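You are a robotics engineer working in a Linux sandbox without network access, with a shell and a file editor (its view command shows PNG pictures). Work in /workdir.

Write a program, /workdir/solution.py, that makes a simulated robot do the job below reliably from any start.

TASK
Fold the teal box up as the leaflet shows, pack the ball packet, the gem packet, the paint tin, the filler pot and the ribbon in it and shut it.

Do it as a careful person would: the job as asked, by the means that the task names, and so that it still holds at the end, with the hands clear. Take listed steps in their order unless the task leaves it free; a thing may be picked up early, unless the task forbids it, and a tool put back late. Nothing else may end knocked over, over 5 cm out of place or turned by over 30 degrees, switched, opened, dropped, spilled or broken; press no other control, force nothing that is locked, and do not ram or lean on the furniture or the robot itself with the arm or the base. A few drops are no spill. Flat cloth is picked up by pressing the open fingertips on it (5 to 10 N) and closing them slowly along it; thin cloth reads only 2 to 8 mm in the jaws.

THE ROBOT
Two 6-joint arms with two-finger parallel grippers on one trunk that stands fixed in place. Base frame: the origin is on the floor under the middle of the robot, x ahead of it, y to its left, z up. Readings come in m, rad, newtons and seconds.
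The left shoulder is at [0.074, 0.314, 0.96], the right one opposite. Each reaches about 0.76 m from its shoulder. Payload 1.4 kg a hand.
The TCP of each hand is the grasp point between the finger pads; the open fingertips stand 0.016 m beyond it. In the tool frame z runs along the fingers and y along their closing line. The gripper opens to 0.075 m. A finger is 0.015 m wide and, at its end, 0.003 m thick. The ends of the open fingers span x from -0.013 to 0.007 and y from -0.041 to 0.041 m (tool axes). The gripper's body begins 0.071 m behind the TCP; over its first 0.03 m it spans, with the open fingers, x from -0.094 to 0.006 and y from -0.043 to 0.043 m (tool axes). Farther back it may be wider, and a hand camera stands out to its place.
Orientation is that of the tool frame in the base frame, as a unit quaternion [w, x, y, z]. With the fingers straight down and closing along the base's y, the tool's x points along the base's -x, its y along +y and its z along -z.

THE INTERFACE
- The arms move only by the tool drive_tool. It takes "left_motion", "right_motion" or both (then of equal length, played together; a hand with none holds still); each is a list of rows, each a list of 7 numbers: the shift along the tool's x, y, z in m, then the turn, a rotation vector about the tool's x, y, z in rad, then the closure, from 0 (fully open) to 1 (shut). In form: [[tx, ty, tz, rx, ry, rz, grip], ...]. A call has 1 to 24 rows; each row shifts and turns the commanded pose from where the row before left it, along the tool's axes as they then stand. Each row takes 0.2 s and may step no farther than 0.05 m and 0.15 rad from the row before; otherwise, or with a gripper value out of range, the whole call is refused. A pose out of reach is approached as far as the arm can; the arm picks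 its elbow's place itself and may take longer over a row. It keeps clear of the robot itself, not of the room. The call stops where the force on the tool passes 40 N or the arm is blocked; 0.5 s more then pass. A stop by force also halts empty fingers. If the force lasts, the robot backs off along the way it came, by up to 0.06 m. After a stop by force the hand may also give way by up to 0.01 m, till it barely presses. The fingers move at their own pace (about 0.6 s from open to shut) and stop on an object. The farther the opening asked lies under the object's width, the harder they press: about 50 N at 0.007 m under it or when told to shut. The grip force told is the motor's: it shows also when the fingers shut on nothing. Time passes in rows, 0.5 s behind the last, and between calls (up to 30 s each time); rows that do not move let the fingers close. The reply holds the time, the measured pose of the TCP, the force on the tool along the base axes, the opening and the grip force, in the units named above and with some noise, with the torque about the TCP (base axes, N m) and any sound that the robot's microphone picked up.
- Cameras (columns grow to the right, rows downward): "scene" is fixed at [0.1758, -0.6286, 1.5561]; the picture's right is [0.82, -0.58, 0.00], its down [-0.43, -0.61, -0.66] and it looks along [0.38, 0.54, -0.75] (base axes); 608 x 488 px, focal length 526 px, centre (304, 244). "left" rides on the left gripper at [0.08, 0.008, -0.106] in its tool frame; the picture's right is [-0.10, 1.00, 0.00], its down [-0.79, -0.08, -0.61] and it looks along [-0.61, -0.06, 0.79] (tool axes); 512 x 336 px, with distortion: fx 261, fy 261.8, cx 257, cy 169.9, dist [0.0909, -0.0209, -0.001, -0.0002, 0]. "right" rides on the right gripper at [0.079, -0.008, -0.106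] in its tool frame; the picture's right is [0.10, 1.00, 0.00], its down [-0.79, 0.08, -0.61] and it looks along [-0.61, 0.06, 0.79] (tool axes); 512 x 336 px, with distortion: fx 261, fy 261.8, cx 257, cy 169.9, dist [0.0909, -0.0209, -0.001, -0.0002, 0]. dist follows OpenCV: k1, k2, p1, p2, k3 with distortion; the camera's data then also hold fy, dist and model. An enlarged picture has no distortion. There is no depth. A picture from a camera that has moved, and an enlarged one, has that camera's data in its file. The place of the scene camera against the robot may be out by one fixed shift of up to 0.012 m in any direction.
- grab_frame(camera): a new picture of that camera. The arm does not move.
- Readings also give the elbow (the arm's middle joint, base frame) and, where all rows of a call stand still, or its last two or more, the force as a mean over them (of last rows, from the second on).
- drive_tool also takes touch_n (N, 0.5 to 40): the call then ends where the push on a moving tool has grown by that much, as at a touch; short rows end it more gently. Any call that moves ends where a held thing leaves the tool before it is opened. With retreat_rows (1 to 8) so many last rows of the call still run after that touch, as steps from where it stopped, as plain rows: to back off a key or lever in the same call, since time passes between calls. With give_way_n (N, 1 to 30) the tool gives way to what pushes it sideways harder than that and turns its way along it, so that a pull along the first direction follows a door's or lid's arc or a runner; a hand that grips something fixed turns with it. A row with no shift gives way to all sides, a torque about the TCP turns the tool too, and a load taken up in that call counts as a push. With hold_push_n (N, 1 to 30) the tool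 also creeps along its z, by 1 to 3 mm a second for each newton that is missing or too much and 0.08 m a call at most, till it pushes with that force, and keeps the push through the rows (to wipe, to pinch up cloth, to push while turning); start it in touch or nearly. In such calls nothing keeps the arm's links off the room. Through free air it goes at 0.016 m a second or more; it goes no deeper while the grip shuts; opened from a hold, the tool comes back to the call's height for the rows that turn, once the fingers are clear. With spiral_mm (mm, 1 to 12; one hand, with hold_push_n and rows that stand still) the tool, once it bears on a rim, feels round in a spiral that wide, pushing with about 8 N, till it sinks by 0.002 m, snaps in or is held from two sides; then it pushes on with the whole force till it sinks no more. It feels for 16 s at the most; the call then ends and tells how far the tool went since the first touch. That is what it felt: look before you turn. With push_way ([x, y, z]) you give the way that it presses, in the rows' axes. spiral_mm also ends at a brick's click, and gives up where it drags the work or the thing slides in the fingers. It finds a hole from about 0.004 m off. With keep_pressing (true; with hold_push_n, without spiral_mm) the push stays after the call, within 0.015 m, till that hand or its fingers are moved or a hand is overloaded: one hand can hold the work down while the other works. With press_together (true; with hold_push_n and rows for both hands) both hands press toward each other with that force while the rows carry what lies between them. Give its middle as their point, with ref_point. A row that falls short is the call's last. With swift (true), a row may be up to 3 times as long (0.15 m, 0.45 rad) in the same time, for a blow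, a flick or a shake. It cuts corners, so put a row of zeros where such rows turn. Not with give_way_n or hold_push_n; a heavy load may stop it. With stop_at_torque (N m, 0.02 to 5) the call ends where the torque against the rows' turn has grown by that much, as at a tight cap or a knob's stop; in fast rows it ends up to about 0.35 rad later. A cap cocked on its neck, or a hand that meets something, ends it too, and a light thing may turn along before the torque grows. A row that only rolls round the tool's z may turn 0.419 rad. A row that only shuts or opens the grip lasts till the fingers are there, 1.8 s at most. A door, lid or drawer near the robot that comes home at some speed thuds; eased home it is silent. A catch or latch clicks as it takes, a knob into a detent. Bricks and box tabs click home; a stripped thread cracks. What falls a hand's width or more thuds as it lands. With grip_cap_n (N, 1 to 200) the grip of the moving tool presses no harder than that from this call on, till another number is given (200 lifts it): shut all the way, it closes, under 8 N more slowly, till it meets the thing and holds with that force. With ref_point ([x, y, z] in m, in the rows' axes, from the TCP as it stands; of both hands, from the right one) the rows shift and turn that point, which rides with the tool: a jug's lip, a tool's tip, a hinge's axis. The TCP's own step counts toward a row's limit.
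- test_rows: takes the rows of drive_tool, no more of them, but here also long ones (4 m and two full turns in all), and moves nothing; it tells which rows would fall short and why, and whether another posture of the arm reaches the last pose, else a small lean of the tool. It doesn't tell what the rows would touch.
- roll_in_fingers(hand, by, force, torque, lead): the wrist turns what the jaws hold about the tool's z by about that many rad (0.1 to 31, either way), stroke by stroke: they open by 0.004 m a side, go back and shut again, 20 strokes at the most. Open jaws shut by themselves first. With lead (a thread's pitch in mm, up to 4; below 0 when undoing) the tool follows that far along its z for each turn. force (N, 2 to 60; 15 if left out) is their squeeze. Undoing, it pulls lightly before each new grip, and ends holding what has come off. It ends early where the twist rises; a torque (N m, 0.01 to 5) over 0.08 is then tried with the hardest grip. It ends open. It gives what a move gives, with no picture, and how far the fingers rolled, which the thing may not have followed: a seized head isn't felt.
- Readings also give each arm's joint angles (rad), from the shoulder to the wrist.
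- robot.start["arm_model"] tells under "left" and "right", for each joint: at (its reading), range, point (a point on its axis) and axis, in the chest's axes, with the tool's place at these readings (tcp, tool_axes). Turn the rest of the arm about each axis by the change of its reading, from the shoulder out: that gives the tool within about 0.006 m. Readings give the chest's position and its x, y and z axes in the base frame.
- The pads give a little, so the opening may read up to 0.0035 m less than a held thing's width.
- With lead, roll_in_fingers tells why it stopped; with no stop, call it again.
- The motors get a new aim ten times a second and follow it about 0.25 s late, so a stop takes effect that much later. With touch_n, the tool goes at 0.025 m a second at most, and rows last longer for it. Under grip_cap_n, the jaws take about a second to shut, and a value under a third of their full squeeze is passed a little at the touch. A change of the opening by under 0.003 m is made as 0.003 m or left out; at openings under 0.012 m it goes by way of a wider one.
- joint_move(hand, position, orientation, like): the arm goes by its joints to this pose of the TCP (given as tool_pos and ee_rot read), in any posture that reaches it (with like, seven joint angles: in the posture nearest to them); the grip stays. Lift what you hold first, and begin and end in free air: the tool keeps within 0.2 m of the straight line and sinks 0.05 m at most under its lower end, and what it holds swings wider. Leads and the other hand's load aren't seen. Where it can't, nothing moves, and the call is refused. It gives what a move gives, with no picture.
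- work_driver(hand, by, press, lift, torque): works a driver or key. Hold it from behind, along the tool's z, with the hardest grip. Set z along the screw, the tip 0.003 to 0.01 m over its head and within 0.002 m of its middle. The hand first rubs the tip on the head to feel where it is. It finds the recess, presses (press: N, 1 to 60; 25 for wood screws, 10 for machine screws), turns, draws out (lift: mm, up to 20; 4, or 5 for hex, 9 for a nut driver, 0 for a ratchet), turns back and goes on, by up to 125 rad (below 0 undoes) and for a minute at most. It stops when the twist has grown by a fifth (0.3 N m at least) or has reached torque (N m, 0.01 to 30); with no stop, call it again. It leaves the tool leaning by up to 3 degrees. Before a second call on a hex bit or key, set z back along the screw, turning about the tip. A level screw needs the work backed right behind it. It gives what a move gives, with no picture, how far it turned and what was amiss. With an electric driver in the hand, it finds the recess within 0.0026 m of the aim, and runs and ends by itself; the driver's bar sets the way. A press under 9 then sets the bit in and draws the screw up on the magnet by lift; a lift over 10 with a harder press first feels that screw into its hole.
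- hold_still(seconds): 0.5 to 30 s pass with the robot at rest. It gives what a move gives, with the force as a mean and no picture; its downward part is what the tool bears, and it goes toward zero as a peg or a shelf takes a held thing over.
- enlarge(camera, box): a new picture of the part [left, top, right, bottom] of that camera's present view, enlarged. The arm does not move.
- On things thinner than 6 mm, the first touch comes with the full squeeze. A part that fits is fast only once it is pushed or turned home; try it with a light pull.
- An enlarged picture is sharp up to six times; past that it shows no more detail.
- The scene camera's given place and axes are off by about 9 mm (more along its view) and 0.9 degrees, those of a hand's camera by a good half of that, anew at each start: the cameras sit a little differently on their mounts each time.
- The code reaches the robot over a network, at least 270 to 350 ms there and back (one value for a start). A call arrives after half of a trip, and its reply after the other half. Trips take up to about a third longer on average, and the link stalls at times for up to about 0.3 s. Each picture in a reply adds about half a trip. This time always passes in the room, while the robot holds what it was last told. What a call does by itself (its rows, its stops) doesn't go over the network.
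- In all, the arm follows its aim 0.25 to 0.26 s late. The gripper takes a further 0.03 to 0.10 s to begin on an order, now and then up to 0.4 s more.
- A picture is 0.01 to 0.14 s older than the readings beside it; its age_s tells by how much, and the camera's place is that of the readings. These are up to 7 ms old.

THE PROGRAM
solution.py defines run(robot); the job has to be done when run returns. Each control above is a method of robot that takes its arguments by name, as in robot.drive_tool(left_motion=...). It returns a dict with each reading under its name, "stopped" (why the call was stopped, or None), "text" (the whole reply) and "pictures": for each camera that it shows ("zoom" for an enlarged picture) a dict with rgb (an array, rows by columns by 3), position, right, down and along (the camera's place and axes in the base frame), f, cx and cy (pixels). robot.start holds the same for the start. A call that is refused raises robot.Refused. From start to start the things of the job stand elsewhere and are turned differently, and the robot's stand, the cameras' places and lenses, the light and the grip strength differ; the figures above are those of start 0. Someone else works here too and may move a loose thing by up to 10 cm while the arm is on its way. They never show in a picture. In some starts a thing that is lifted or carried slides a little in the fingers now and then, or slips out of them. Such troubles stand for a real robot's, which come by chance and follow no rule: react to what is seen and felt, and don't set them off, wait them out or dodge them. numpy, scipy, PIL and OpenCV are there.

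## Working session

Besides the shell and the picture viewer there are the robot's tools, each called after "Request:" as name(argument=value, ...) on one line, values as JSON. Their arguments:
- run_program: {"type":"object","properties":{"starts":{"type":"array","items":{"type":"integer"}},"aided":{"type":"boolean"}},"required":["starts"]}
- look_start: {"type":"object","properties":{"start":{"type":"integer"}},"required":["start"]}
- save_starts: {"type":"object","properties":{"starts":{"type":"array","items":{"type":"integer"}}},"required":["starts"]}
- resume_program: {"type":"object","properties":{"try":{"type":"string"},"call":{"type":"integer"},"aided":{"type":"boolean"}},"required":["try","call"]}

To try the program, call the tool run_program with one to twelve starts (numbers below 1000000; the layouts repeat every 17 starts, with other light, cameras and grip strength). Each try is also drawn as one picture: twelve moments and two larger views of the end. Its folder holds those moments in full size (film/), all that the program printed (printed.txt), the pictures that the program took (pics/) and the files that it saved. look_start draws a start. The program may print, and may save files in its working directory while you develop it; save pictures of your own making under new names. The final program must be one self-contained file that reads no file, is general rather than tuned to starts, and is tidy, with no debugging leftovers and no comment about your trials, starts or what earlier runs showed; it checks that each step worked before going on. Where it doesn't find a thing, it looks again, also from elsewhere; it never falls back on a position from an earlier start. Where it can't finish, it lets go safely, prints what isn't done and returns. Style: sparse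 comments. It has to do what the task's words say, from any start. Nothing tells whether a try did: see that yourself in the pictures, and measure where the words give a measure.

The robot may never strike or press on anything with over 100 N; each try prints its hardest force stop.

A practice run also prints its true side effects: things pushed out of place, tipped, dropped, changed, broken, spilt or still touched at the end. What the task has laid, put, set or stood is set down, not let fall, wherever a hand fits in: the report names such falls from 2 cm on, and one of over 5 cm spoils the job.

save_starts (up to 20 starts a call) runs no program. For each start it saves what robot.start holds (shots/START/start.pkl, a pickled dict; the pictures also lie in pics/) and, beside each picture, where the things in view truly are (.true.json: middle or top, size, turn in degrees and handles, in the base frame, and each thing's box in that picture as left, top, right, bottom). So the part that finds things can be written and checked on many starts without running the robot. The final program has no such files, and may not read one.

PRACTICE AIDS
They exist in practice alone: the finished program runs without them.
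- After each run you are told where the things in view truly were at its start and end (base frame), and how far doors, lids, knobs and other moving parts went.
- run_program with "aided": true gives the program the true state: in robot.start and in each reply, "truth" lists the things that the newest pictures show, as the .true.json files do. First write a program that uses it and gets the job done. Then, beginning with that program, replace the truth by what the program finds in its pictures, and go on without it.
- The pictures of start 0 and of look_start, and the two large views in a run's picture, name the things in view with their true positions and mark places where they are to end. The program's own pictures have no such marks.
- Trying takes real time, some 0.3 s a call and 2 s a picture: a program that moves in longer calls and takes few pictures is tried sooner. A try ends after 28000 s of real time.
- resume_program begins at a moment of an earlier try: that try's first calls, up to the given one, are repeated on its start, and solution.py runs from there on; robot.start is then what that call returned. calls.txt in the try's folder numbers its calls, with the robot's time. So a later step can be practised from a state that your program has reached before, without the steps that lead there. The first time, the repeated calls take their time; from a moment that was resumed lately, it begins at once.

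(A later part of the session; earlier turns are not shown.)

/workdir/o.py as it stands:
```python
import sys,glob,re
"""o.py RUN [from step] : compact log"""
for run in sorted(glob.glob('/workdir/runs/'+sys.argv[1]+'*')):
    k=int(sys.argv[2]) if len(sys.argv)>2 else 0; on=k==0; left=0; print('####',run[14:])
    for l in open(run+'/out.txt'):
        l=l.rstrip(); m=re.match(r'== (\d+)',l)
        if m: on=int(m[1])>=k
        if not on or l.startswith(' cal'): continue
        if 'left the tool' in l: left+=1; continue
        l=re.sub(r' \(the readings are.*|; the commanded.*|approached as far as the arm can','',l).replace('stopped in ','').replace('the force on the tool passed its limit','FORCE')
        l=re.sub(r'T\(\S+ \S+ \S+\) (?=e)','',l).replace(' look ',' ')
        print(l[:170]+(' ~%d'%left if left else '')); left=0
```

```bash
cd /workdir && cat src/g_build.py src/j_run.py
```

```text
def tipped(angle):
    return about(PANELS["back"][1] - Z * CARD / 2, X * angle * RAD)


class Builder(Folder):
    """Folds the box step by step."""

    HOLD = [["near"], [-0.03], (30, 20), (-Y, Y)]
    TRAY = {"front": 89.5, "top": 80, "inner": 99, "far": 89, "near": 89, "far front ear": 89.5, "near front ear": 89.5}

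    def sides(self):
        for _ in SIDES:
            flat, self.home = [side for side in ("far", "near") if self.box.fold[side] < 68], None
            if flat:
                self.crease(*self.side_site(flat), 71)
            standing = [side for side in SIDES if self.box.fold[side] > 60]
            self.bring(self.flat_spot(0.09 if "near" not in standing else 0.07 if "far" not in standing else 0.045), standing)
        # a far wall that leans out would hold its ear up in the inner wall's way
        if self.box.fold["far"] < 82:
            self.crease(*self.side_site(["far"]), 68, 82)

    def gauge_left(self):
        self.park(self.right)
        self.study(self.left, 0.002)

    def astride(self, point, tilt, width=0.0, finger=0, lean=0):
        """A hand whose jaws close along the box's y, pointing back by tilt; finger 1 is the front one, -1 the other."""
        z = rot(-X * tilt * RAD) @ [np.sin(lean * RAD), 0, -np.cos(lean * RAD)]
        return self.box.pose @ tool(z, -X, np.array(point), TIP + Y * finger * width / 2 + X * 0.0005 * lean)

    def pin(self, x):
        """The left hand pins the blank's front end to the table."""
        def pose(height):
            return self.astride([x, 0.182, CARD + height], 41)

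        self.hover(self.left, lambda: backed(pose(0.02), 0.1), 0)
        self.move(self.left, pose(0.008), settle=1)
        self.move(self.left, pose(-0.004), speed=0.03)
        self.move(self.left, pose(0), force=-12 * Z)
        say('pinned', (apply(inv(self.box.pose) @ self.left.pose, TIP) * 1e3))

    def unpin(self):
        self.move(self.left, self.left.want)
        self.move(self.left, backed(raised(self.left.want, 0.02), 0.1))

    def ear(self, name, least, goal):
        """Takes an ear by its faces from above and twists it in."""
        side = PANELS[name][0]
        s, e = SIDES[side], PANELS[name][2][0]

        def pose(angle, tilt, upright=87):
            grip = tool([-s * np.cos(tilt * RAD), -e * np.sin(tilt * RAD), 0], Y * e * s, np.array([s * 0.1135, e * 0.1305, 0]))
            return self.box.folded({side: upright, name: angle}).frames[name] @ grip

        def entry(lead, tilt):
            angle = self.box.fold[name]
            return frame(pose(angle + lead, tilt)[:3, :3], pose(angle, tilt, self.box.fold[side])[:3, 3])

        def key_poses(how):
            return [backed(entry(*how), 0.06), entry(*how)] + [pose(angle, how[1]) for angle in (60, 105, goal)]

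        for _ in range(4):
            lead, tilt = self.right.easiest(list(itertools.product((0, 12, 22, 30), (0, 10, 20))), key_poses)
            self.hover(self.right, lambda: backed(entry(lead, tilt), 0.06), 0.04)
            if self.box.fold[name] > least:
                return
            self.move(self.right, entry(lead, tilt), settle=1)
            self.unsure = {side: (55, 100), name: (0, 125)}
            self.grip(self.right, 0.015)
            self.seize()
            self.turn(lambda angle: pose(angle, tilt), self.box.fold[name] + lead, goal, 88)
            self.let_go(0.026, 0.07)
            self.see(self.right)
            if self.box.fold[name] > least:
                return
        raise Trouble(f"the {name} doesn't stay in")

    def ears(self):
        self.bring(self.flat_spot())
        pinned = None
        for name, pin in (("far back ear", -0.055), ("near back ear", -0.055), ("far front ear", -0.055), ("near front ear", 0.055)):
            least, goal = (66, 132) if "front" in name else (76, 149)
            if self.box.fold[name] > least:
                continue
            if pin != pinned:
                if pinned:
                    self.aside()
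                    self.unpin()
                self.pin(pin)
                pinned = pin
            self.ear(name, least, goal)
        if pinned:
            self.unpin()

    def aside(self):
        self.go(self.right, tool([0.25, 0, -1], -X, apply(self.box.pose, [-0.03, -0.12, 0.13])))

    def front(self):
        """The right hand lifts the blank's front end for the left to get under it and push the wall up."""
        def wedge(y, z):
            return self.astride([-0.01, y, z], 52)

        for _ in range(3):
            if self.box.fold["front"] > 35:
                return
            self.bring(self.flat_spot())
            self.take_side(self.HOLD, self.box.pose @ tipped(10), lying(*self.tray_spot()))
            self.carry(tipped(10))
            self.go(self.left, wedge(0.23, 0.11), 0)
            self.move(self.left, wedge(0.215, 0.024), settle=1)
            self.move(self.left, wedge(0.168, 0.022), speed=0.05)
            self.carry(np.eye(4))
            self.unsure = {"front": (0, 75), "top": (0, 15)}
            arc = [(25, 0.078), (35, 0.07), (50, 0.06), (65, 0.048), (80, 0.042), (86, 0.04)]
            self.move(self.left, [wedge(0.09 + r * np.cos(a * RAD), r * np.sin(a * RAD)) for a, r in arc], speed=0.06, settle=1)
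            self.move(self.right, self.right.want, force=4 * Y)
            self.move(self.left, self.left.want, force=-4 * Y)
            self.wait(6)
            self.move(self.right, self.right.want)
            self.move(self.left, [wedge(0.125, 0.045), wedge(0.19, 0.06), wedge(0.22, 0.13)], speed=0.08)
            self.park(self.left)
            self.let_go()
            self.see(self.right)
        raise Trouble("the front wall doesn't stay up")

    def top(self):
        """Takes the inner wall and the narrow top strip by their faces, so that only the strip's own crease can give."""
        hand, depth, press = self.right, 0.142, 2 * Y - 6 * Z

        def pose(front, top):
            point = np.array([0.0004 * lean - 0.014, depth + 0.01 * np.sin(lean * RAD), 0])
            grip = tool([np.sin(lean * RAD), -np.cos(lean * RAD), 0], -X, point)
            return self.box.folded({"front": front, "top": top}).frames["top"] @ grip

        def path(*corners):
            return [pose(*angles) for a, b in zip(corners, corners[1:]) for angles in np.linspace(a, b, 7)[1:]]

        def overhang():
            return 0.06 * np.sin((slope - self.box.fold["front"] - self.box.fold["top"]) * RAD)

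        def entry(distance):
            return pose(self.box.fold["front"], slope - self.box.fold["front"]) @ frame(None, [0, overhang() / 2, -distance])

        for _ in range(4):
            if self.box.fold["top"] > 42:
                return
            self.bring(self.flat_spot())
            least = max(60, self.box.fold["front"] + self.box.fold["top"])
            for lean, slope in sorted(itertools.product((0, 10, 20, 30), least + np.arange(0, 40, 10)),
                                      key=lambda way: way[0] + 1.5 * way[1]):
                if min(hand.ease(entry(0.075)), hand.ease(entry(0))) > 0.07:
                    break
            self.hover(hand, lambda: entry(0.075), OPENING)
            start = self.box.fold["front"], slope - self.box.fold["front"]
            self.unsure = {"front": (10, 75), "top": (0, 90)}
            self.move(hand, entry(0), min(OPENING, abs(overhang()) + 0.024), settle=2)
            self.move(hand, pose(*start), 0.008, speed=0.015, settle=1)
            self.seize()
            self.move(hand, path(start, (26, min(slope - 26, 70)), (27, 76)), force=press, speed=0.06)
            say('top', lean, slope, hand.pose[2, 3] - hand.want[2, 3])
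            # a hand that stays high has the front wall in its grip too
            if hand.pose[2, 3] > hand.want[2, 3] + 0.018:
                self.move(hand, path((27, 76), start), speed=0.08)
                depth += 0.003
            else:
                self.move(hand, path((27, 76), (25, 105)), force=press, speed=0.08)
                self.wait(7)
                self.move(hand, path((25, 105), (35, 58)), speed=0.08)
            self.let_go(0.04, 0.085)
            self.see(hand)
        raise Trouble("the wall's top doesn't stay bent")

    def clamp(self, height, width, tilt=0):
        """The left hand astride the front wall, with its front finger on the wall's outer face."""
        def pose(lean, height, width, tilt=0):
            return self.astride([-0.01, 0.088, height], tilt, width, 1, lean)

        def key_poses(lean):
            return [pose(lean, 0.09, OPENING), (pose(lean, 0.02, 0.01), -30 * Z)]

        self.lean = self.left.easiest((0, 8, 14, 20), key_poses)
        return pose(self.lean, height, width, tilt)

    def roll_over(self):
        """One finger of the left hand stands the front wall up, the other folds the inner wall down behind it."""
        hand, before = self.left, self.box

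        def push(front, height, tilt, width):
            wall = Box(np.eye(4), {"front": front}).frames["front"]
            return self.astride(apply(wall, [-0.01, 0.0865 + height / 1000, -CARD / 2]), tilt, width / 1000, 1, self.lean)

        down = self.clamp(0.02, 0.038, 4)
        width = np.interp(sum(before.fold[name] for name in ("front", "top", "inner")), (100, 160), (0.04, 0.062))
        point = apply(inv(before.pose) @ before.frames["inner"], [-0.01, 0.1845, -0.015 - CARD / 2])
        start = self.astride(point, 72 - 800 * width, width, -1, self.lean)
        self.go(hand, frame(None, [0, 0.02, 0.05]) @ start, width)
        self.move(hand, start, settle=1)
        self.box, self.unsure = before.folded(self.TRAY), {"front": (20, 95)}
        self.rivals = [(before.fold, {"front": (20, 95), "top": (30, 130)})]
        self.move(self.right, self.right.want, force=2 * Y)
        for *way, forward, press in ((50, 45, 58, 56, 0, 0), (65, 42, 52, 56, 2, 0), (80, 41, 46, 55, 3, 0), (89, 41, 40, 55, 4, 0),
                                     (89, 42, 28, 56, 4, 0), (89, 42, 18, 56, 3, 0), (89, 38, 14, 55, 2, 3),
                                     (89, 30, 12, 50, 1, 6), (89, 25, 8, 44, 0, 7)):
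            if way[0] > before.fold["front"]:
                self.move(hand, push(*way), way[-1] / 1000, -forward * Y - press * Z, speed=0.04)
                say('roll', way, (apply(inv(self.box.pose) @ hand.pose, TIP) - apply(inv(self.box.pose) @ hand.want, TIP)) * 1e3)
        self.move(self.right, self.right.want)
        # the front ears stand in the way till the inner wall has wedged them back
        for press in (7, 14, 21):
            if apply(hand.pose, TIP)[2] > TABLE + 0.027:
                self.move(hand, down, 0.038, -press * Z, speed=0.03)
                say('down', press, apply(hand.pose, TIP)[2])

    def lock_tabs(self):
        """Clamps the inner wall to the front wall and drags it down until its tabs click into their slots."""
        hand = self.left
        self.move(hand, self.clamp(0.02, 0.04), 0.04, speed=0.03, settle=2)
        for width in (0.033, 0.026, 0.02, 0.014, 0.009, 0.005):
            self.move(hand, [self.clamp(0.02, width)] * 2, width, speed=0.03)
        self.wait(3)
        for squeeze, press in ((13, 26), (18, 32), (10, 26), (24, 36)):
            if not self.locked:
                self.move(hand, self.clamp(0.022, 0.012), 0.016, settle=1)
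                self.grip(hand, 0, cap=squeeze)
                say('closed', hand.opening, hand.squeeze)
                self.move(hand, [self.clamp(0.02, 0.008)] * 4, 0, -press * Z, cap=squeeze)
                say('dragged', squeeze, press)
                self.move(hand, hand.want, 0, -8 * Z, cap=squeeze)
        self.move(hand, hand.want, 0.04, hand.force)
        self.move(hand, [self.clamp(0.02, 0.055), self.clamp(0.1, 0.055)], OPENING)

    def tray(self):
        for last in (False, False, True):
            if not self.locked:
                self.see(self.right)
                if not self.lies_at(self.tray_spot(), 0.03):
                    self.bring(self.flat_spot())
                if self.box.fold["front"] < 80 < self.box.fold["inner"]:
                    self.box, self.unsure = self.box.folded({"top": 55}), {"inner": (0, 100)}
                self.take_side(self.HOLD, lying(*self.tray_spot()))
                self.slide(self.tray_spot())
                if self.box.fold["front"] < 80:
                    self.roll_over()
                else:
                    self.go(self.left, self.clamp(0.1, 0.055), OPENING)
                self.lock_tabs()
            if self.locked:
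                self.box, self.unsure, self.rivals = self.box.folded(self.TRAY), {}, []
            self.park(self.left)
            if self.held:
                self.carry(np.eye(4))
                self.let_go()
            self.see(self.right)
            if self.locked or last and self.clicks and self.box.fold["front"] > 86:
                return
        raise Trouble("the tabs don't click")

    def back(self):
        """Tips the tray over its back edge, so that the table folds the back wall."""
        for _ in range(3):
            if self.box.fold["back"] > 12:
                return
            self.bring(self.tray_spot())
            self.take_side([["near"], [-0.03], [-25], [-Y]])
            most = self.right.easiest(range(88, 66, -4), lambda angle: [self.box.pose @ tipped(angle) @ self.held[0]], 0.02)
            tilts = [tipped(angle) for angle in np.linspace(0, most, 13)]
            self.unsure = {"back": (0, 45)}
            self.carry(*tilts, speed=0.1)
            self.carry(*tilts[::-1], speed=0.1)
            self.let_go()
            self.see(self.right)
        raise Trouble("the back wall doesn't stay up")

    def hold_tray(self):
        """The left hand takes the front wall and holds the tray down."""
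        self.hover(self.left, lambda: self.clamp(0.1, 0.05), OPENING)
        self.move(self.left, self.clamp(0.035, 0.03), 0.05, speed=0.08, settle=1)
        self.move(self.left, self.clamp(0.035, 0.009), 0.03, speed=0.05, settle=1)
        self.grip(self.left, 0.004)
        if not 0.005 < self.left.opening < 0.014:
            raise Trouble("the front wall isn't in the fingers")
        self.move(self.left, self.left.want, force=-7 * Z)

    def release_tray(self):
        self.move(self.left, self.left.want)
        self.move(self.left, [self.clamp(0.035, 0.03), self.clamp(0.1, 0.04)], 0.05)

    def wings(self):
        self.bring(self.tray_spot(0.082))
        self.park(self.right)
        self.hold_tray()
        for wing in ("far wing", "near wing"):
            if self.box.fold[wing] < 84:
                self.crease(wing, (-0.235, -Y, 157), 84, 88)
        if self.box.fold["flap"] < 55:
            self.crease("flap", (-0.015, -X, 118), 55)
        self.release_tray()


class Job(Closer):
    def steps(self):
        return [("finding the box", self.survey),
                ("the side walls", self.sides),
                ("gauging the left arm", self.gauge_left),
                ("the ears", self.ears),
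                ("the front wall", self.front),
                ("the wall's top", self.top),
                ("the inner wall", self.tray),
                ("the back wall", self.back),
                ("the wings and the flap", self.wings),
                ("packing", self.pack),
                ("shutting the lid", self.shut)]

    def withdraw(self):
        """Lets go and lifts both hands clear."""
        waiting = list(self.hands)
        for hand in self.hands[::-1] * 3:
            if hand in waiting:
                try:
                    if apply(hand.want, TIP)[2] < self.clear_height():
                        self.travel(hand, hand.want, min(OPENING, hand.opening + 0.02))
                    self.park(hand)
                    waiting.remove(hand)
                except Trouble as trouble:
                    print(f"The {hand.name} hand can't withdraw: {trouble}")
        self.drop_hold()

    def attempt(self, name, step):
        for _ in range(5):
            try:
                step()
                return True
            except (Trouble, self.robot.Refused) as trouble:
                print(f"Trouble with {name}: {trouble}")
                self.withdraw()
        return False


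def run(robot):
    job = Job(robot)
    steps = job.steps()
    while steps and job.attempt(*steps[0]):
        steps.pop(0)
    job.withdraw()
    print("Not done: " + ", ".join(name for name, _ in steps) if steps else "The box is folded, packed and shut.")
```

```bash
cd /workdir && cat src/h_pack.py src/i_shut.py
```

```text
BOARD = TABLE + 0.008


class Block:
    """An upright block, or a cylinder if it has no width; its pose is the middle of its bottom."""

    def __init__(self, length, width, height, pose=None):
        self.size = np.array([length, width or length, height]) / 1000
        self.radius = 0 if width else self.size[0] / 2
        self.pose = pose

    def beside(self, points):
        q = np.abs(points[..., :2]) - self.size[:2] / 2 + self.radius
        return np.linalg.norm(q.clip(0), axis=-1) + q.max(-1).clip(None, 0) - self.radius

    def distance(self, points):
        points = apply(inv(self.pose), points)
        return np.maximum(self.beside(points), points[..., 2] - self.size[2])

    def outline(self):
        ways = np.array([heading(a) for a in np.arange(16) * np.pi / 8])
        return (ways if self.radius else (1.5 * ways).clip(-1, 1)) * self.size / 2


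class Item(Block):
    """A thing to pack; slot is its x, y and turn in the box, rim the edge of its top that has another colour."""

    def __init__(self, name, size, colour, slot, rim=0.0):
        super().__init__(*size)
        self.name, self.dimensions, self.colour, self.rim = name, size, colour, rim
        self.slot = frame(rot(Z * slot[2] * RAD), [slot[0] / 1000, slot[1] / 1000, CARD / 2])

    def matches(self, view, box, near, span):
        """The best few scores and poses of the item in a view, in the plane of near and within span of it."""
        cell, turn = (0.001, 2) if span < 0.03 else (0.0025, 12)
        edge, half = round(span / cell), round(0.05 / cell)
        steps = np.arange(-edge - half, edge + half + 1) * cell
        grid = np.stack(np.broadcast_arrays(steps[:, None], steps, self.size[2]), -1)
        points = apply(near, grid)
        uv = view.project(points)
        rgb, seen = sample(view.rgb, uv), view.holds(uv)
        seen[seen] = box.hit(view.eye, points[seen] - view.eye)[0] > 0.97
        masks = colours(rgb)
        value = np.float32(rgb.max(-1) * (masks[self.colour] | masks["white"]) * seen)
        brightest = np.maximum(cv2.dilate(value, np.ones((int(0.03 / cell),) * 2)), 0.7 * np.percentile(view.rgb.max(-1), 90))
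        top = (10 * (value / brightest - 0.68)).clip(-1, 1)
        if self.colour != "white":
            top = np.where(masks[self.colour] & (value > 0.55 * brightest), 1, top)
        top = cv2.morphologyEx(np.float32(top), cv2.MORPH_CLOSE, np.ones((2 * int(0.003 / cell) + 1,) * 2)) * seen
        # the item's side may have any colour
        eye, patch = apply(inv(near), view.eye), grid[edge:-edge, edge:-edge]
        side = eye * self.size[2] / eye[2] * (span < 0.05)
        yaws, scores = [0] if self.radius else np.arange(-90, 90, turn) * RAD, []
        for yaw in yaws:
            away = [self.beside((patch - share * side) @ rot(Z * yaw)) for share in (0, 0.5, 1)]
            inside = (-(away[0] + self.rim) / 0.002).clip(0, 1)
            outside = (np.min(away, 0) / 0.002).clip(0, 1) * (np.min(away, 0) < 0.007)
            kernel = np.float32(inside / inside.sum() - outside / outside.sum()) / 2
            agree, shown = (cv2.matchTemplate(np.float32(image), k, cv2.TM_CCORR)
                            for image, k in ((top, kernel), (seen, np.abs(kernel))))
            scores.append(agree / np.maximum(shown, 0.5) - 0.7 * (1 - shown))
        best, which = np.max(scores, 0), np.argmax(scores, 0)
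        peaks = np.argwhere(best == cv2.dilate(best, np.ones((int(0.04 / cell),) * 2)))
        return [(best[i, j], near @ frame(rot(Z * yaws[which[i, j]]), [(i - edge) * cell, (j - edge) * cell, 0]))
                for i, j in sorted(peaks, key=lambda peak: -best[tuple(peak)])[:3]]

    def shade(self, view, pose):
        """The colour that the view shows on the item; a bright top may be washed out."""
        points = [apply(pose, self.outline() * share + Z * self.size[2] * level)
                  for share in (0.2, 0.4, 0.6, 0.8) for level in (1, 0.6, 0.2)]
        masks = colours(sample(view.rgb, view.project(np.array(points))))
        colour = max(("purple", "pink", "yellow"), key=lambda name: masks[name].mean())
        return colour if masks[colour].mean() > 0.08 else "white"

    def on_wood(self, view, pose):
        around = apply(pose, self.outline() * 1.5)
        return colours(sample(view.rgb, view.project(around)))["wood"].mean() > 0.6


class Packer(Builder):
    """Packs the things with the left hand."""

    PAD = TIP - 0.004 * Z
    WALLS = ((2.8, 170, 53, 81.5, 0), (2.8, 170, 53, -81.5, 0), (164, 10, 54, 0, 83), (164, 2.8, 50, 0, -83.5))

    def __init__(self, robot):
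        super().__init__(robot)
        self.items = [Item("ball packet", (58, 40, 21), "white", (38, 26, 0)),
                      Item("gem packet", (46, 34, 18), "purple", (-42, -4, 0)),
                      Item("paint tin", (45, None, 21), "white", (-30, 41, 0), 0.0035),
                      Item("filler pot", (48, None, 21), "yellow", (-27, -51, 0)),
                      Item("ribbon", (44, None, 18), "pink", (30, -27, 0))]
        self.seats = {}

    def obstacles(self, item):
        for other in self.items:
            if other.name in self.seats:
                other.pose = self.box.pose @ self.seats[other.name]
        walls = [Block(*size, self.box.pose @ frame(None, [x / 1000, y / 1000, 0])) for *size, x, y in self.WALLS]
        return walls + [other for other in self.items if other is not item and other.pose is not None]

    def clearance(self, item, points):
        near = [block for block in self.obstacles(item) if block.distance(points.reshape(-1, 3)[::17]).min() < 0.06]
        return np.min([block.distance(points).min(-1) for block in near] + [np.ones(points.shape[:-2])], 0)

    def margin(self, points):
        """How far these points keep from where the wings, the flap and the back ears are to be."""
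        x, y, _ = np.moveaxis(apply(inv(self.box.pose), points), -1, 0)
        return np.minimum(0.073 - np.abs(x), np.minimum(0.069 - y, y + 0.082)).min(-1)

    def packed(self, item):
        if item.name not in self.seats:
            return False
        others = self.obstacles(item)[len(self.WALLS):]
        outline = apply(item.pose, item.outline())
        return self.margin(outline) > -0.002 and all(other.distance(outline).min() > -0.004 for other in others)

    def reaching(self, point, bearing, tilt, roll=0):
        """The hand with its pads at the point, its camera towards the bearing and its top tilted that way."""
        cam = heading(bearing)
        return tool(-Z - np.tan(tilt * RAD) * cam + np.tan(roll * RAD) * np.cross(Z, cam), cam, point, self.PAD)

    def spot_item(self, item, view, near, span):
        """Takes an item's place from a view, be it in the box, on the board or on the table."""
        found = []
        for score, pose in item.matches(view, self.box, frame(None, [*near[:2], BOARD]), span):
            if score > 0.5 and item.shade(view, pose) == item.colour:
                boxed = self.margin(pose[None, :3, 3]) > -0.005
                height = self.box.pose[2, 3] + CARD / 2 if boxed else TABLE if item.on_wood(view, pose) else BOARD
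                alike = [(*other.matches(view, self.box, frame(None, [*pose[:2, 3], height]), 0.014)[0], other)
                         for other in self.items if other.colour == item.colour]
                score, pose, best = max(alike, key=lambda match: match[0])
                if best is item and score > (0.86 if span > 0.05 and item.colour == "white" else 0.7):
                    found.append((score, pose, boxed))
        if not found:
            return False
        item.score, item.pose, boxed = max(found, key=lambda match: match[0])
        self.seats.pop(item.name, None)
        if boxed:
            self.seats[item.name] = inv(self.box.pose) @ item.pose
        return True

    def overview(self, wanted):
        """Looks over the table and into the box until these items are seen."""
        hand, wanted = self.left, list(wanted)
        x, y, _ = self.box.spot
        stations = [(0.36, 0.22), (0.38, 0.10), (0.38, 0.34), (0.46, 0.2), (0.29, 0.2), (x - 0.03, y + 0.03), (x - 0.05, y - 0.03)]
        for station, turn in [(station, turn) for turn in (0, -0.9) for station in stations]:
            point = np.array([*station, TABLE + 0.17])
            poses = [self.reaching(point, self.inward(point) + turn, tilt) for tilt in (-10, 0, 10, 20, 30)]
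            self.go(hand, hand.easiest(poses, lambda pose: [pose]), 0)
            view = self.view(hand)
            for item in list(wanted):
                near, span = ((0.48, 0.15), 0.28) if item.pose is None else (item.pose[:2, 3], 0.28 if turn else 0.15)
                if self.spot_item(item, view, near, span):
                    wanted.remove(item)
            if not wanted:
                return
        raise Trouble(f"the {wanted[0].name} isn't to be seen")

    def inward(self, point):
        x, y, _ = self.left.chain.point[0] - point
        return np.arctan2(y, x)

    def inspect(self, item):
        """Looks at an item from as steeply above as the arm allows."""
        point = item.pose[:3, 3]
        poses = [backed(self.reaching(point, self.inward(point) + turn, tilt), 0.115)
                 for tilt in (0, 8, 16, 24, 32) for turn in (0, -0.8, 0.8, -1.5)]
        poses = [raised(pose, max(0, TABLE + 0.085 - pose[2, 3])) for pose in poses]
        self.travel(self.left, self.left.easiest(poses, lambda pose: [pose]), OPENING, TABLE + 0.085)
        if self.margin(point[None]) > -0.04:
            self.look(self.left)
        if not self.spot_item(item, self.view(self.left), point, 0.04):
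            self.overview([item])

    def plan_pick(self, item):
        """The hand's pose, the item's width in the jaws and their opening."""
        middle = apply(item.pose, Z * item.size[2] / 2)
        yaw = np.arctan2(item.pose[1, 0], item.pose[0, 0])
        options = []
        turns, offsets = (range(0, 360, 15), [0]) if item.radius else (range(0, 360, 90), (0, 0.011))
        for turn, offset, tilt, roll in itertools.product(turns, offsets, (0, 10, 18, 25, 31, 37, 43), (0, -10, 10)):
            pose = self.reaching(middle + offset * heading(yaw + turn * RAD), yaw + turn * RAD, tilt, roll)
            across = item.size[0 if turn % 180 else 1]
            cost = 0.0002 * abs(tilt - 20) + 0.0004 * abs(roll) + 0.4 * (across - item.size[1]) + 0.15 * offset
            cost -= 0.001 * np.cos(yaw + turn * RAD - self.inward(middle))
            for width in (min(OPENING, across + 0.022), across + 0.009):
                room = self.clearance(item, apply(pose, hand_hull(width)))
                options.append((cost - min(room, 0.006) - 0.4 * (width - across), pose, across, width))
        for _, pose, across, width in sorted(options, key=lambda option: option[0]):
            if min(self.left.ease(T) for T in (pose, backed(pose, 0.08), raised(pose, 0.01))) > 0.03:
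                return pose, across, width
        raise Trouble(f"the {item.name} is out of reach")

    def plan_place(self, item, hold, across):
        """The hand's pose that sets the item down near its slot, with room for the fingers; hold is the item in the hand."""
        steps = np.arange(-0.104, 0.105, 0.004)
        places = apply(self.box.pose, item.slot[:3, 3] + [(x, y, 0) for x in steps for y in steps])
        places = places[self.margin(places[:, None]) > item.size[1] / 2]
        away = np.linalg.norm(apply(inv(self.box.pose @ item.slot), places), axis=1)
        awaited = [Block(*other.dimensions, self.box.pose @ other.slot) for other in self.items
                   if other is not item and other.name not in self.seats]
        picked, options = np.arctan2(-hold[0, 2], -hold[2, 2]) / RAD, []
        for bearing, tilt in itertools.product(np.arange(45, 226, 15) * RAD + self.box.spot[2], (10, 17, 24)):
            if abs(tilt - picked) > 21:
                continue
            pose = self.reaching(np.zeros(3), bearing, tilt)
            outline = apply(pose @ hold, item.outline())
            shift = -np.r_[outline[:, :2].mean(0), outline[:, 2].min()]
            feet = places[:, None] + (outline + shift) * [1, 1, 0]
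            room = np.minimum(self.margin(feet) + 0.002, self.clearance(item, feet))
            free = np.flatnonzero(room > 0)
            if len(free):
                hull = apply(pose, hand_hull(across + 0.008)) + shift
                room = np.minimum(room[free], self.clearance(item, places[free, None] + hull)).clip(None, 0.007)
                crowding = sum((0.01 - block.distance(feet[free]).min(1)).clip(0) for block in awaited)
                costs = 0.15 * away[free] + 0.5 * crowding + 0.00008 * abs(tilt - picked) - room - 3 * room.clip(None, 0)
                options += [(costs[i], frame(None, places[free[i]] + shift) @ pose) for i in np.argsort(costs)[:6]]
        for _, pose in sorted(options, key=lambda option: option[0]):
            if min(self.left.ease(pose), self.left.ease(raised(pose, 0.06))) > 0.03:
                return pose
        raise Trouble(f"there is no room for the {item.name}")

    def pick(self, item):
        """Gives the hand's pose as it closed on the item, and the item's width in the jaws."""
        hand = self.left
        for _ in range(5):
            pose, across, width = self.plan_pick(item)
            seen, above = item.pose, backed(pose, 0.085)
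            self.travel(hand, hand.lifted(above, TABLE + 0.075 - above[2, 3]), OPENING, TABLE + 0.085)
            if not self.spot_item(item, self.view(hand), seen[:3, 3], 0.03):
                self.overview([item])
            elif gap(seen, item.pose)[0] < 0.012:
                pose, across, width = self.plan_pick(item)
                if gap(pose, above)[1] < 0.3:
                    break
        else:
            raise Trouble(f"the {item.name} doesn't stay in its place")
        self.plan_place(item, inv(pose) @ item.pose, across)
        self.move(hand, backed(pose, 0.03), width, speed=0.08, settle=2)
        self.move(hand, pose, speed=0.05, settle=1)
        hand.cap = 9
        self.grip(hand, 0)
        self.wait(0.5)
        return pose, across

    def holding(self, across):
        return abs(self.left.opening - across) < 0.007

    def lower(self, pose):
        self.move(self.left, self.left.lifted(pose, 0.03), speed=0.06, settle=2)
        self.move(self.left, raised(pose, 0.009), speed=0.03)

    def set_down(self, pose, across):
        hand = self.left
        self.move(hand, raised(pose, -0.001), speed=0.03, settle=1)
        self.grip(hand, across + 0.008)
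        self.move(hand, hand.lifted(pose, 0.03), speed=0.05)

    def transfer(self, item):
        hand = self.left
        origin, across = self.pick(item)
        hold = inv(origin) @ item.pose
        try:
            if not self.holding(across):
                raise Trouble("the fingers have missed")
            self.move(hand, [hand.lifted(origin, height) for height in (0.03, 0.075)], speed=0.08)
            if not self.holding(across):
                raise Trouble("it has slipped")
            self.hover(hand, lambda: hand.lifted(self.plan_place(item, hold, across), 0.072), 0, TABLE + 0.08)
            place = self.plan_place(item, hold, across)
            item.pose = frame(None, (place @ hold)[:3, 3])
            self.seats.pop(item.name, None)
            self.travel(hand, hand.lifted(place, 0.072), 0)
            if not self.holding(across):
                raise Trouble("it has slipped")
            self.lower(place)
            if hand.pose[2, 3] > place[2, 3] + 0.016:
                raise Trouble("something is in the way")
            self.set_down(place, across)
        except Trouble as trouble:
            print(f"Trouble with the {item.name}: {trouble}")
            if self.holding(across):
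                item.pose = origin @ hold
                self.travel(hand, hand.lifted(origin, 0.075), 0, TABLE + 0.08)
                self.lower(origin)
                self.set_down(origin, across)
            else:
                self.grip(hand, min(OPENING, hand.opening + 0.008))
        finally:
            hand.cap = 200
        self.move(hand, hand.lifted(hand.want, TABLE + 0.09 - hand.want[2, 3]), speed=0.1)

    def pack(self):
        spot = self.tray_spot(0.082)
        if np.linalg.norm(spot[:2] - self.left.chain.point[0, :2]) > 0.53:
            spot = self.ground.spot((0.35, -0.03), 0.07, [(-0.1, 0.1, -0.15, 0.11), (-0.1, 0.1, -0.35, -0.15)])
        self.bring(spot)
        self.park(self.right)
        self.home = None
        self.overview([item for item in self.items if item.name not in self.seats] or self.items[:1])
        for item in self.items * 2:
            for _ in range(5):
                if self.packed(item):
                    break
                self.transfer(item)
                self.inspect(item)
        for item in self.items:
            self.inspect(item)
        loose = [item.name for item in self.items if not self.packed(item)]
        if loose:
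            raise Trouble(f"the {loose[0]} doesn't lie in the box")


class Closer(Packer):
    """Shuts the lid with the right hand while the left one steadies the box."""

    def steady(self):
        """The left hand holds the box down with the front wall's top edge in the gap between its fingers."""
        def pose(y, z):
            return self.astride([-0.045, y, z], 58, 0.013, 1)

        for _ in range(3):
            self.hover(self.left, lambda: pose(0.125, 0.095), 0.013)
            self.move(self.left, pose(0.098, 0.051), settle=2)
            self.move(self.left, pose(0.084, 0.051), speed=0.03, settle=1)
            self.move(self.left, pose(0.084, 0.038), speed=0.03)
            self.move(self.left, pose(0.085, 0.042), force=-9 * Z - Y)
            say('steady', (apply(inv(self.box.pose) @ self.left.pose, TIP) * 1e3))
            if self.left.pose[2, 3] > self.left.want[2, 3] - 0.012:
                return
            self.unsteady()
        raise Trouble("the box can't be steadied")

    def unsteady(self):
        self.move(self.left, self.left.want)
        self.move(self.left, raised(backed(self.left.want, 0.04), 0.015))

    def prop(self):
        """Lifts the lid by its flap so that it stays off the table, and bends a flap back that is folded too far."""
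        def pose(back, flap):
            grip = tool([np.sin(lean * RAD), np.cos(lean * RAD), 0], -X, np.array([0.025, -0.325, 0]))
            return self.box.folded({"back": back, "lid": 0, "flap": flap}).frames["flap"] @ grip

        def now():
            return np.array([self.box.fold["back"] + 0.75 * self.box.fold["lid"], self.box.fold["flap"]])

        for _ in range(3):
            if now()[0] > 15 and now()[1] < 74:
                return
            goal = 84, np.interp(now()[1], (50, 66, 72, 93), (66, 66, 52, 35))
            for lean in (15, 22, 30, 38):
                if min(self.right.ease(T) for T in (backed(pose(*now()), 0.06), pose(*now()), pose(*goal))) > 0.07:
                    break
            self.hover(self.right, lambda: backed(pose(*now()), 0.06), 0.04)
            self.move(self.right, pose(*now()), settle=1)
            start, lid = now(), self.box.fold["lid"]
            self.unsure = {"back": (0, 45), "lid": (min(lid, 0) - 3, lid + 5), "flap": (40, 95)}
            self.grip(self.right, 0.015)
            self.seize()
            self.move(self.right, [pose(*angles) for angles in np.linspace(start, goal, 10)], force=-2 * Y, speed=0.1)
            self.wait(5)
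            self.move(self.right, [pose(*angles) for angles in np.linspace(goal, (30, 62), 8)], speed=0.1)
            self.let_go(0.04, 0.06)
            self.box = self.box.folded({"back": 25, "flap": 62})
            self.see(self.right)
        raise Trouble("the lid doesn't stay off the table")

    def on_lid(self, back, lid, tilt, depth=22):
        """The open right hand whose rear finger pushes the lid: by its edge while that is low, then on its outer face."""
        panel = Box(np.eye(4), {"back": back, "lid": lid}).frames["lid"]
        if back + lid < 90 - tilt:
            point = apply(panel, [0, -0.3034, -CARD / 2]) - rot(X * tilt * RAD) @ Z * depth / 1000
        else:
            point = apply(panel, [0, depth / 1000 - 0.3024, -CARD / 2])
        return self.astride(point, -tilt, OPENING, -1, self.lean)

    def tucking(self, lid, tilt, flap, lever):
        """Pose and opening of the right hand with one finger on the lid and the other on the flap."""
        frames = Box(np.eye(4), {"back": 85, "lid": lid, "flap": flap}).frames
        point = apply(frames["flap"], [0.01, -0.3024 - lever / 1000, -CARD / 2])
        normal, across = frames["lid"][:3, 2], rot(X * tilt * RAD) @ -Y
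        width = (apply(frames["lid"], [0, -0.25, -CARD / 2]) - point) @ normal / (across @ normal)
        return self.astride(point, -tilt, width, 1, self.lean), width

    def pushing(self, back, lid):
        slopes = 109, 124, 134, 144, 151
        tilt, depth = (np.interp(back + lid, slopes, values) for values in ((35, 30, 22, 12, 5), (22, 25, 30, 32, 35)))
        return self.on_lid(back, lid, tilt, depth)

    @property
    def slope(self):
        return self.box.fold["back"] + self.box.fold["lid"]

    def lose_lid(self):
        """From here on the lid may stand anywhere, with its flap free or tucked in."""
        self.box = self.box.folded({"back": 60, "lid": 45})
        self.unsure = {"back": (15, 92), "lid": (-4, 90), "flap": (50, 100)}
        self.rivals = [({"back": 88, "flap": 89, "near wing": 89, "far wing": 89}, {"lid": (70, 96)})]

    def held_up(self, limit):
        lag = self.right.pose[2, 3] - self.right.want[2, 3]
        say('lag', lag)
        return lag > limit

    def swing_lid(self):
        def behind():
            return self.pushing(self.box.fold["back"], self.box.fold["lid"]) @ frame(None, -0.015 * Y)

        self.hover(self.right, lambda: backed(behind(), 0.06), OPENING)
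        self.move(self.right, behind(), speed=0.08, settle=1)
        back, lid = self.box.fold["back"], np.clip(self.box.fold["lid"], 0, 61)
        way = [(angle, lid) for angle in np.arange(89, back, -10)[::-1]] + [(89, angle) for angle in np.arange(62, lid, -9)[::-1]]
        self.lose_lid()
        self.move(self.right, [self.pushing(*angles) for angles in way], speed=0.08, settle=1)
        if self.held_up(0.012):
            raise Trouble("the wings don't go in")

    def tuck(self):
        """Curls the flap under, so that it enters behind the front wall as the lid comes down."""
        for curl in (0, 10, 20):
            for step in ((66, 0, 66, 34), (67, -4, 83, 28), (69, -7, 100, 25), (71, -9, 114 + curl, 25),
                         (74, -10, 117 + curl, 24), (78, -10, 117 + curl, 24), (82, -10, 116 + curl, 20)):
                pose, width = self.tucking(*step)
                self.move(self.right, [pose] * 2, width, -1.5 * Y * (step[2] > 90), speed=0.04, settle=2)
                say('tuck', step)
            if not self.held_up(0.0035):
                self.move(self.right, self.on_lid(89, 79, -5, 52), OPENING, speed=0.04, settle=1)
                return
            pose, width = self.tucking(69, -7, 100, 25)
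            self.move(self.right, pose, width, speed=0.04)
        raise Trouble("the flap doesn't go in")

    def press(self):
        for step in ((89, 81, 10), (89, 86, 15), (90, 90, 15), (90, 92, 15)):
            self.move(self.right, self.on_lid(*step, 52), speed=0.04, settle=1)
            if self.held_up(0.009):
                raise Trouble("the lid doesn't go down")
        self.wait(15)
        self.move(self.right, raised(self.right.want, 0.09), speed=0.04)

    def shut(self):
        hand = self.right
        if self.unsure:
            self.search(hand)
        if self.slope > 175:
            return
        if self.box.fold["back"] < 60:
            self.bring(self.tray_spot(0.082))
        self.park(hand)
        self.steady()
        if self.slope > 100:
            self.lose_lid()
            self.search(hand)
        if self.slope < 100:
            self.prop()
        for self.lean in (0, 8, 14, 20):
            if min(hand.ease(T) for T in (self.pushing(25, 0), self.pushing(89, 10), self.tucking(82, -10, 116, 20)[0])) > 0.07:
                break
        if self.slope < 168:
            self.swing_lid()
            self.tuck()
        else:
            self.go(hand, raised(self.on_lid(89, 81, 10, 52), 0.02), OPENING)
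            self.lose_lid()
        self.press()
        self.unsteady()
        self.park(self.left, TABLE + 0.11)
        self.search(hand)
        if self.slope < 175:
            raise Trouble("the lid doesn't stay shut")
```

```bash
cd /workdir && python3 o.py 075_start34 8 | cut -c1-220 | head -150
```

```text
#### 075_start34
== 8 the wings and the flap #381 t=870
 #424 r n168 0.85 UNSHOWN e(-2 -9 -1.1 z-0.6) back 0/0 fw 1/12
 #426 r n200 0.85 UNSHOWN e(-2 -9 -1.0 z-0.3) back 1/0 fw 8/?
 #428 r n159 0.87 e(-3 -11 -1.1 z1.3) back 0/? fw 10/?
 #447 r n119 0.93 e(1 -13 -1.2 z1.0) fw 23/22
 #465 r n144 0.94 e(1 -12 -1.3 z0.4) fw 85/86
 #483 r n163 0.95 e(0 -13 -1.3 z0.4) fw 93/93
 #500 r n109 0.95 e(1 -12 -1.0 z0.2) nw 19/20
 #518 r n99 0.96 e(0 -10 -1.4 z0.2) nw 74/74
 #535 r n94 0.95 e(1 -13 -0.7 z-0.1) nw 93/93
 #556 r n137 0.96 e(1 -12 -0.9 z-0.7) flap 19/19
 #574 r n127 0.93 e(1 -12 -0.9 z-0.8) flap 71/68
== 9 packing #576 t=1280
  #583 ball packet 0.99 z8 [ 0. -8.]
Trouble with the ball packet: the fingers have missed
  ! #590 left hand out of reach, : row 1 (row 1: the arm can't take that pose from this posture; short by 0.0 m and 0.07 rad)
  #595 ball packet 0.99 z8 [ 0. -7.]
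  #597 ball packet 0.99 z8 [ -1. -11.]
  #620 ball packet 1.00 seat [38. 29.] true in box (39 28 12) yaw -1 tilt 0
  #623 gem packet 0.97 z8 [ -2. -10.]
  #645 gem packet 1.00 seat [-38.  -3.] true in box (-38 -3 11) yaw -1 tilt 0
  #647 paint tin 1.00 z8 [-2. -9.]
  #667 paint tin 0.99 seat [-26.  39.] true in box (-28 40 12) yaw -41 tilt 0
  #669 filler pot 0.98 z8 [-7. -9.]
  #692 filler pot 0.98 seat [-19. -63.] true in box (-19 -65 12) yaw -41 tilt 0
  #695 filler pot 0.86 seat [-12. -60.] true in box (-19 -65 12) yaw -41 tilt 0
  #697 filler pot 0.97 seat [-13. -59.] true in box (-19 -65 12) yaw -41 tilt 0
 #707 l n25 0.21 BAD T(0.481 -0.019 -51 tilt5) e(29 -75 83.5 z0.1) nbe 88/54
 #709 l n54 0.28 BAD T(0.492 0.143 -14 tilt30) e(-51 -154 7.2 z-0.4) back 1/-3 nbe 88/15
 #711 l n58 0.34 BAD T(0.358 0.150 33 tilt35) e(57 -136 2.5 z-0.1) back 1/-4 nbe 88/12 nw 95/90
 #713 l n18 0.10 BAD T(0.587 0.075 -48 tilt30) e(-93 -97 39.6 z0.4) back 1/-3 nbe 88/8 nw 95/74
 #716 l n27 0.09 BAD T(0.297 0.048 85 tilt60) e(202 47 -62.0 z0.2) back 1/-14 lid 1/-2 nbe 88/9 nw 95/74
 #718 l n0 0.00 BAD T(0.293 -0.057 130 tilt63) e(124 27 -130.0 z-0.0) back 1/-15 lid 1/-2 nbe 88/9 nw 95/74
 #720 l n33 0.11 BAD T(0.257 0.048 87 tilt75) e(160 49 -57.6 z-0.0) back 1/-15 lid 1/-2 nbe 88/10 nw 95/74
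 #722 l n57 0.28 BAD T(0.309 0.153 59 tilt71) e(240 -349 -26.8 z1.3) back 2/-14 nbe 88/21 nw 95/74
  ! #723 heard: thud, thud, thud, thud
 #724 l n0 0.00 BAD T(0.386 0.216 87 tilt7) e(31 -246 -87.0 z-0.0)
 #725 s n46 0.27 BAD T(0.386 0.216 87 tilt7) e(-38 -296 -90.6 z1.4)
 #727 l n0 0.00 BAD T(0.386 0.216 87 tilt7) e(31 -246 -87.0 z-0.0)
 #729 l n0 0.00 BAD T(0.386 0.216 87 tilt7) e(31 -246 -87.0 z-0.0)
 #731 l n0 0.00 BAD T(0.386 0.216 87 tilt7) e(31 -246 -87.0 z-0.0)
 #733 l n0 0.00 BAD T(0.386 0.216 87 tilt7) e(31 -246 -87.0 z-0.0)
 #735 l n0 0.00 BAD T(0.386 0.216 87 tilt7) e(31 -246 -87.0 z-0.0)
 #737 l n0 0.00 BAD T(0.386 0.216 87 tilt7) e(31 -246 -87.0 z-0.0)
 #739 l n0 0.00 BAD T(0.386 0.216 87 tilt7) e(31 -246 -87.0 z-0.0)
 #741 l n0 0.00 BAD T(0.386 0.216 87 tilt7) e(31 -246 -87.0 z-0.0)
 #742 s n46 0.27 BAD T(0.386 0.216 87 tilt7) e(-37 -298 -90.9 z1.8)
Trouble with the filler pot: the box can't be made out
 #747 l n0 0.00 BAD T(0.386 0.216 87 tilt7) e(31 -246 -87.0 z-0.0)
  #748 no filler pot (span 0.04)
  #750 no filler pot (span 0.15)
  #752 no filler pot (span 0.15)
  #754 no filler pot (span 0.15)
  #756 no filler pot (span 0.15)
  #758 no filler pot (span 0.15)
  #761 no filler pot (span 0.15)
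  #763 no filler pot (span 0.15)
  #765 no filler pot (span 0.28)
  #767 no filler pot (span 0.28)
  #769 no filler pot (span 0.28)
  #771 no filler pot (span 0.28)
  #773 no filler pot (span 0.28)
  #775 no filler pot (span 0.28)
  #777 no filler pot (span 0.28)
Trouble with packing: the filler pot isn't to be seen
  #781 no ribbon (span 0.15)
  #785 ribbon 1.00 z8 [ 1. -8.]
 #796 l n0 0.00 BAD T(0.386 0.216 87 tilt7) e(31 -246 -87.0 z-0.0)
 #798 l n0 0.00 BAD T(0.386 0.216 87 tilt7) e(31 -246 -87.0 z-0.0)
 #800 l n0 0.00 BAD T(0.386 0.216 87 tilt7) e(31 -246 -87.0 z-0.0)
 #802 l n0 0.00 BAD T(0.386 0.216 87 tilt7) e(31 -246 -87.0 z-0.0)
 #804 l n0 0.00 BAD T(0.386 0.216 87 tilt7) e(31 -246 -87.0 z-0.0)
 #806 l n0 0.00 BAD T(0.386 0.216 87 tilt7) e(31 -246 -87.0 z-0.0)
 #808 l n0 0.00 BAD T(0.386 0.216 87 tilt7) e(31 -246 -87.0 z-0.0)
 #810 l n0 0.00 BAD T(0.386 0.216 87 tilt7) e(31 -246 -87.0 z-0.0)
 #812 l n0 0.00 BAD T(0.386 0.216 87 tilt7) e(31 -246 -87.0 z-0.0)
 #813 s n44 0.26 BAD T(0.386 0.216 87 tilt7) e(-37 -296 -90.8 z0.6)
 #815 l n0 0.00 BAD T(0.386 0.216 87 tilt7) e(31 -246 -87.0 z-0.0)
 #817 l n0 0.00 BAD T(0.386 0.216 87 tilt7) e(31 -246 -87.0 z-0.0)
 #819 l n0 0.00 BAD T(0.386 0.216 87 tilt7) e(31 -246 -87.0 z-0.0)
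 #821 l n0 0.00 BAD T(0.386 0.216 87 tilt7) e(31 -246 -87.0 z-0.0)
 #823 l n0 0.00 BAD T(0.386 0.216 87 tilt7) e(31 -246 -87.0 z-0.0)
 #825 l n0 0.00 BAD T(0.386 0.216 87 tilt7) e(31 -246 -87.0 z-0.0)
 #827 l n0 0.00 BAD T(0.386 0.216 87 tilt7) e(31 -246 -87.0 z-0.0)
 #829 l n0 0.00 BAD T(0.386 0.216 87 tilt7) e(31 -246 -87.0 z-0.0)
 #830 s n46 0.28 BAD T(0.386 0.216 87 tilt7) e(-37 -296 -90.8 z1.2)
Trouble with the ribbon: the box can't be made out
  #842 ribbon 1.00 z8 [ 3. -9.]
  #844 ribbon 1.00 z8 [-1. -9.]
 #854 l n0 0.00 BAD T(0.386 0.216 87 tilt7) e(31 -246 -87.0 z-0.0)
 #856 l n0 0.00 BAD T(0.386 0.216 87 tilt7) e(31 -246 -87.0 z-0.0)
 #858 l n0 0.00 BAD T(0.386 0.216 87 tilt7) e(31 -246 -87.0 z-0.0)
 #860 l n0 0.00 BAD T(0.386 0.216 87 tilt7) e(31 -246 -87.0 z-0.0)
 #862 l n0 0.00 BAD T(0.386 0.216 87 tilt7) e(31 -246 -87.0 z-0.0)
 #864 l n0 0.00 BAD T(0.386 0.216 87 tilt7) e(31 -246 -87.0 z-0.0)
 #866 l n0 0.00 BAD T(0.386 0.216 87 tilt7) e(31 -246 -87.0 z-0.0)
 #868 l n0 0.00 BAD T(0.386 0.216 87 tilt7) e(31 -246 -87.0 z-0.0)
 #870 l n0 0.00 BAD T(0.386 0.216 87 tilt7) e(31 -246 -87.0 z-0.0)
 #871 s n44 0.26 BAD T(0.386 0.216 87 tilt7) e(-38 -297 -90.7 z1.2)
 #873 l n0 0.00 BAD T(0.386 0.216 87 tilt7) e(31 -246 -87.0 z-0.0)
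 #875 l n0 0.00 BAD T(0.386 0.216 87 tilt7) e(31 -246 -87.0 z-0.0)
 #877 l n0 0.00 BAD T(0.386 0.216 87 tilt7) e(31 -246 -87.0 z-0.0)
 #879 l n0 0.00 BAD T(0.386 0.216 87 tilt7) e(31 -246 -87.0 z-0.0)
 #881 l n0 0.00 BAD T(0.386 0.216 87 tilt7) e(31 -246 -87.0 z-0.0)
 #883 l n0 0.00 BAD T(0.386 0.216 87 tilt7) e(31 -246 -87.0 z-0.0)
 #885 l n0 0.00 BAD T(0.386 0.216 87 tilt7) e(31 -246 -87.0 z-0.0)
 #887 l n0 0.00 BAD T(0.386 0.216 87 tilt7) e(31 -246 -87.0 z-0.0)
 #888 s n43 0.25 BAD T(0.386 0.216 87 tilt7) e(-38 -297 -90.7 z1.3)
Trouble with the ribbon: the box can't be made out
  #900 ribbon 1.00 z8 [  2. -10.]
  #902 ribbon 1.00 z8 [ -0. -10.]
 #913 l n0 0.00 BAD T(0.386 0.216 87 tilt7) e(31 -246 -87.0 z-0.0)
 #915 l n0 0.00 BAD T(0.386 0.216 87 tilt7) e(31 -246 -87.0 z-0.0)
 #917 l n0 0.00 BAD T(0.386 0.216 87 tilt7) e(31 -246 -87.0 z-0.0)
 #919 l n0 0.00 BAD T(0.386 0.216 87 tilt7) e(31 -246 -87.0 z-0.0)
 #921 l n0 0.00 BAD T(0.386 0.216 87 tilt7) e(31 -246 -87.0 z-0.0)
 #923 l n0 0.00 BAD T(0.386 0.216 87 tilt7) e(31 -246 -87.0 z-0.0)
 #925 l n0 0.00 BAD T(0.386 0.216 87 tilt7) e(31 -246 -87.0 z-0.0)
 #927 l n0 0.00 BAD T(0.386 0.216 87 tilt7) e(31 -246 -87.0 z-0.0)
 #929 l n0 0.00 BAD T(0.386 0.216 87 tilt7) e(31 -246 -87.0 z-0.0)
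 #930 s n47 0.28 BAD T(0.386 0.216 87 tilt7) e(-37 -297 -90.8 z1.2)
 #932 l n0 0.00 BAD T(0.386 0.216 87 tilt7) e(31 -246 -87.0 z-0.0)
 #934 l n0 0.00 BAD T(0.386 0.216 87 tilt7) e(31 -246 -87.0 z-0.0)
 #936 l n0 0.00 BAD T(0.386 0.216 87 tilt7) e(31 -246 -87.0 z-0.0)
 #938 l n0 0.00 BAD T(0.386 0.216 87 tilt7) e(31 -246 -87.0 z-0.0)
 #940 l n0 0.00 BAD T(0.386 0.216 87 tilt7) e(31 -246 -87.0 z-0.0)
 #942 l n0 0.00 BAD T(0.386 0.216 87 tilt7) e(31 -246 -87.0 z-0.0)
 #944 l n0 0.00 BAD T(0.386 0.216 87 tilt7) e(31 -246 -87.0 z-0.0)
 #946 l n0 0.00 BAD T(0.386 0.216 87 tilt7) e(31 -246 -87.0 z-0.0)
 #947 s n45 0.26 BAD T(0.386 0.216 87 tilt7) e(-38 -296 -90.7 z1.3)
Trouble with the ribbon: the box can't be made out
  #959 ribbon 1.00 z8 [  3. -10.]
  #961 ribbon 1.00 z8 [  2. -11.]
 #972 l n0 0.00 BAD T(0.386 0.216 87 tilt7) e(31 -246 -87.0 z-0.0)
 #974 l n0 0.00 BAD T(0.386 0.216 87 tilt7) e(31 -246 -87.0 z-0.0)
 #976 l n0 0.00 BAD T(0.386 0.216 87 tilt7) e(31 -246 -87.0 z-0.0)
 #978 l n0 0.00 BAD T(0.386 0.216 87 tilt7) e(31 -246 -87.0 z-0.0)
 #980 l n0 0.00 BAD T(0.386 0.216 87 tilt7) e(31 -246 -87.0 z-0.0)
 #982 l n0 0.00 BAD T(0.386 0.216 87 tilt7) e(31 -246 -87.0 z-0.0)
 #984 l n0 0.00 BAD T(0.386 0.216 87 tilt7) e(31 -246 -87.0 z-0.0)
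 #986 l n0 0.00 BAD T(0.386 0.216 87 tilt7) e(31 -246 -87.0 z-0.0)
 #988 l n0 0.00 BAD T(0.386 0.216 87 tilt7) e(31 -246 -87.0 z-0.0)
 #989 s n46 0.27 BAD T(0.386 0.216 87 tilt7) e(-38 -297 -90.7 z1.7)
 #991 l n0 0.00 BAD T(0.386 0.216 87 tilt7) e(31 -246 -87.0 z-0.0)
 #993 l n0 0.00 BAD T(0.386 0.216 87 tilt7) e(31 -246 -87.0 z-0.0)
 #995 l n0 0.00 BAD T(0.386 0.216 87 tilt7) e(31 -246 -87.0 z-0.0)
 #997 l n0 0.00 BAD T(0.386 0.216 87 tilt7) e(31 -246 -87.0 z-0.0)
 #999 l n0 0.00 BAD T(0.386 0.216 87 tilt7) e(31 -246 -87.0 z-0.0)
 #1001 l n0 0.00 BAD T(0.386 0.216 87 tilt7) e(31 -246 -87.0 z-0.0)
```

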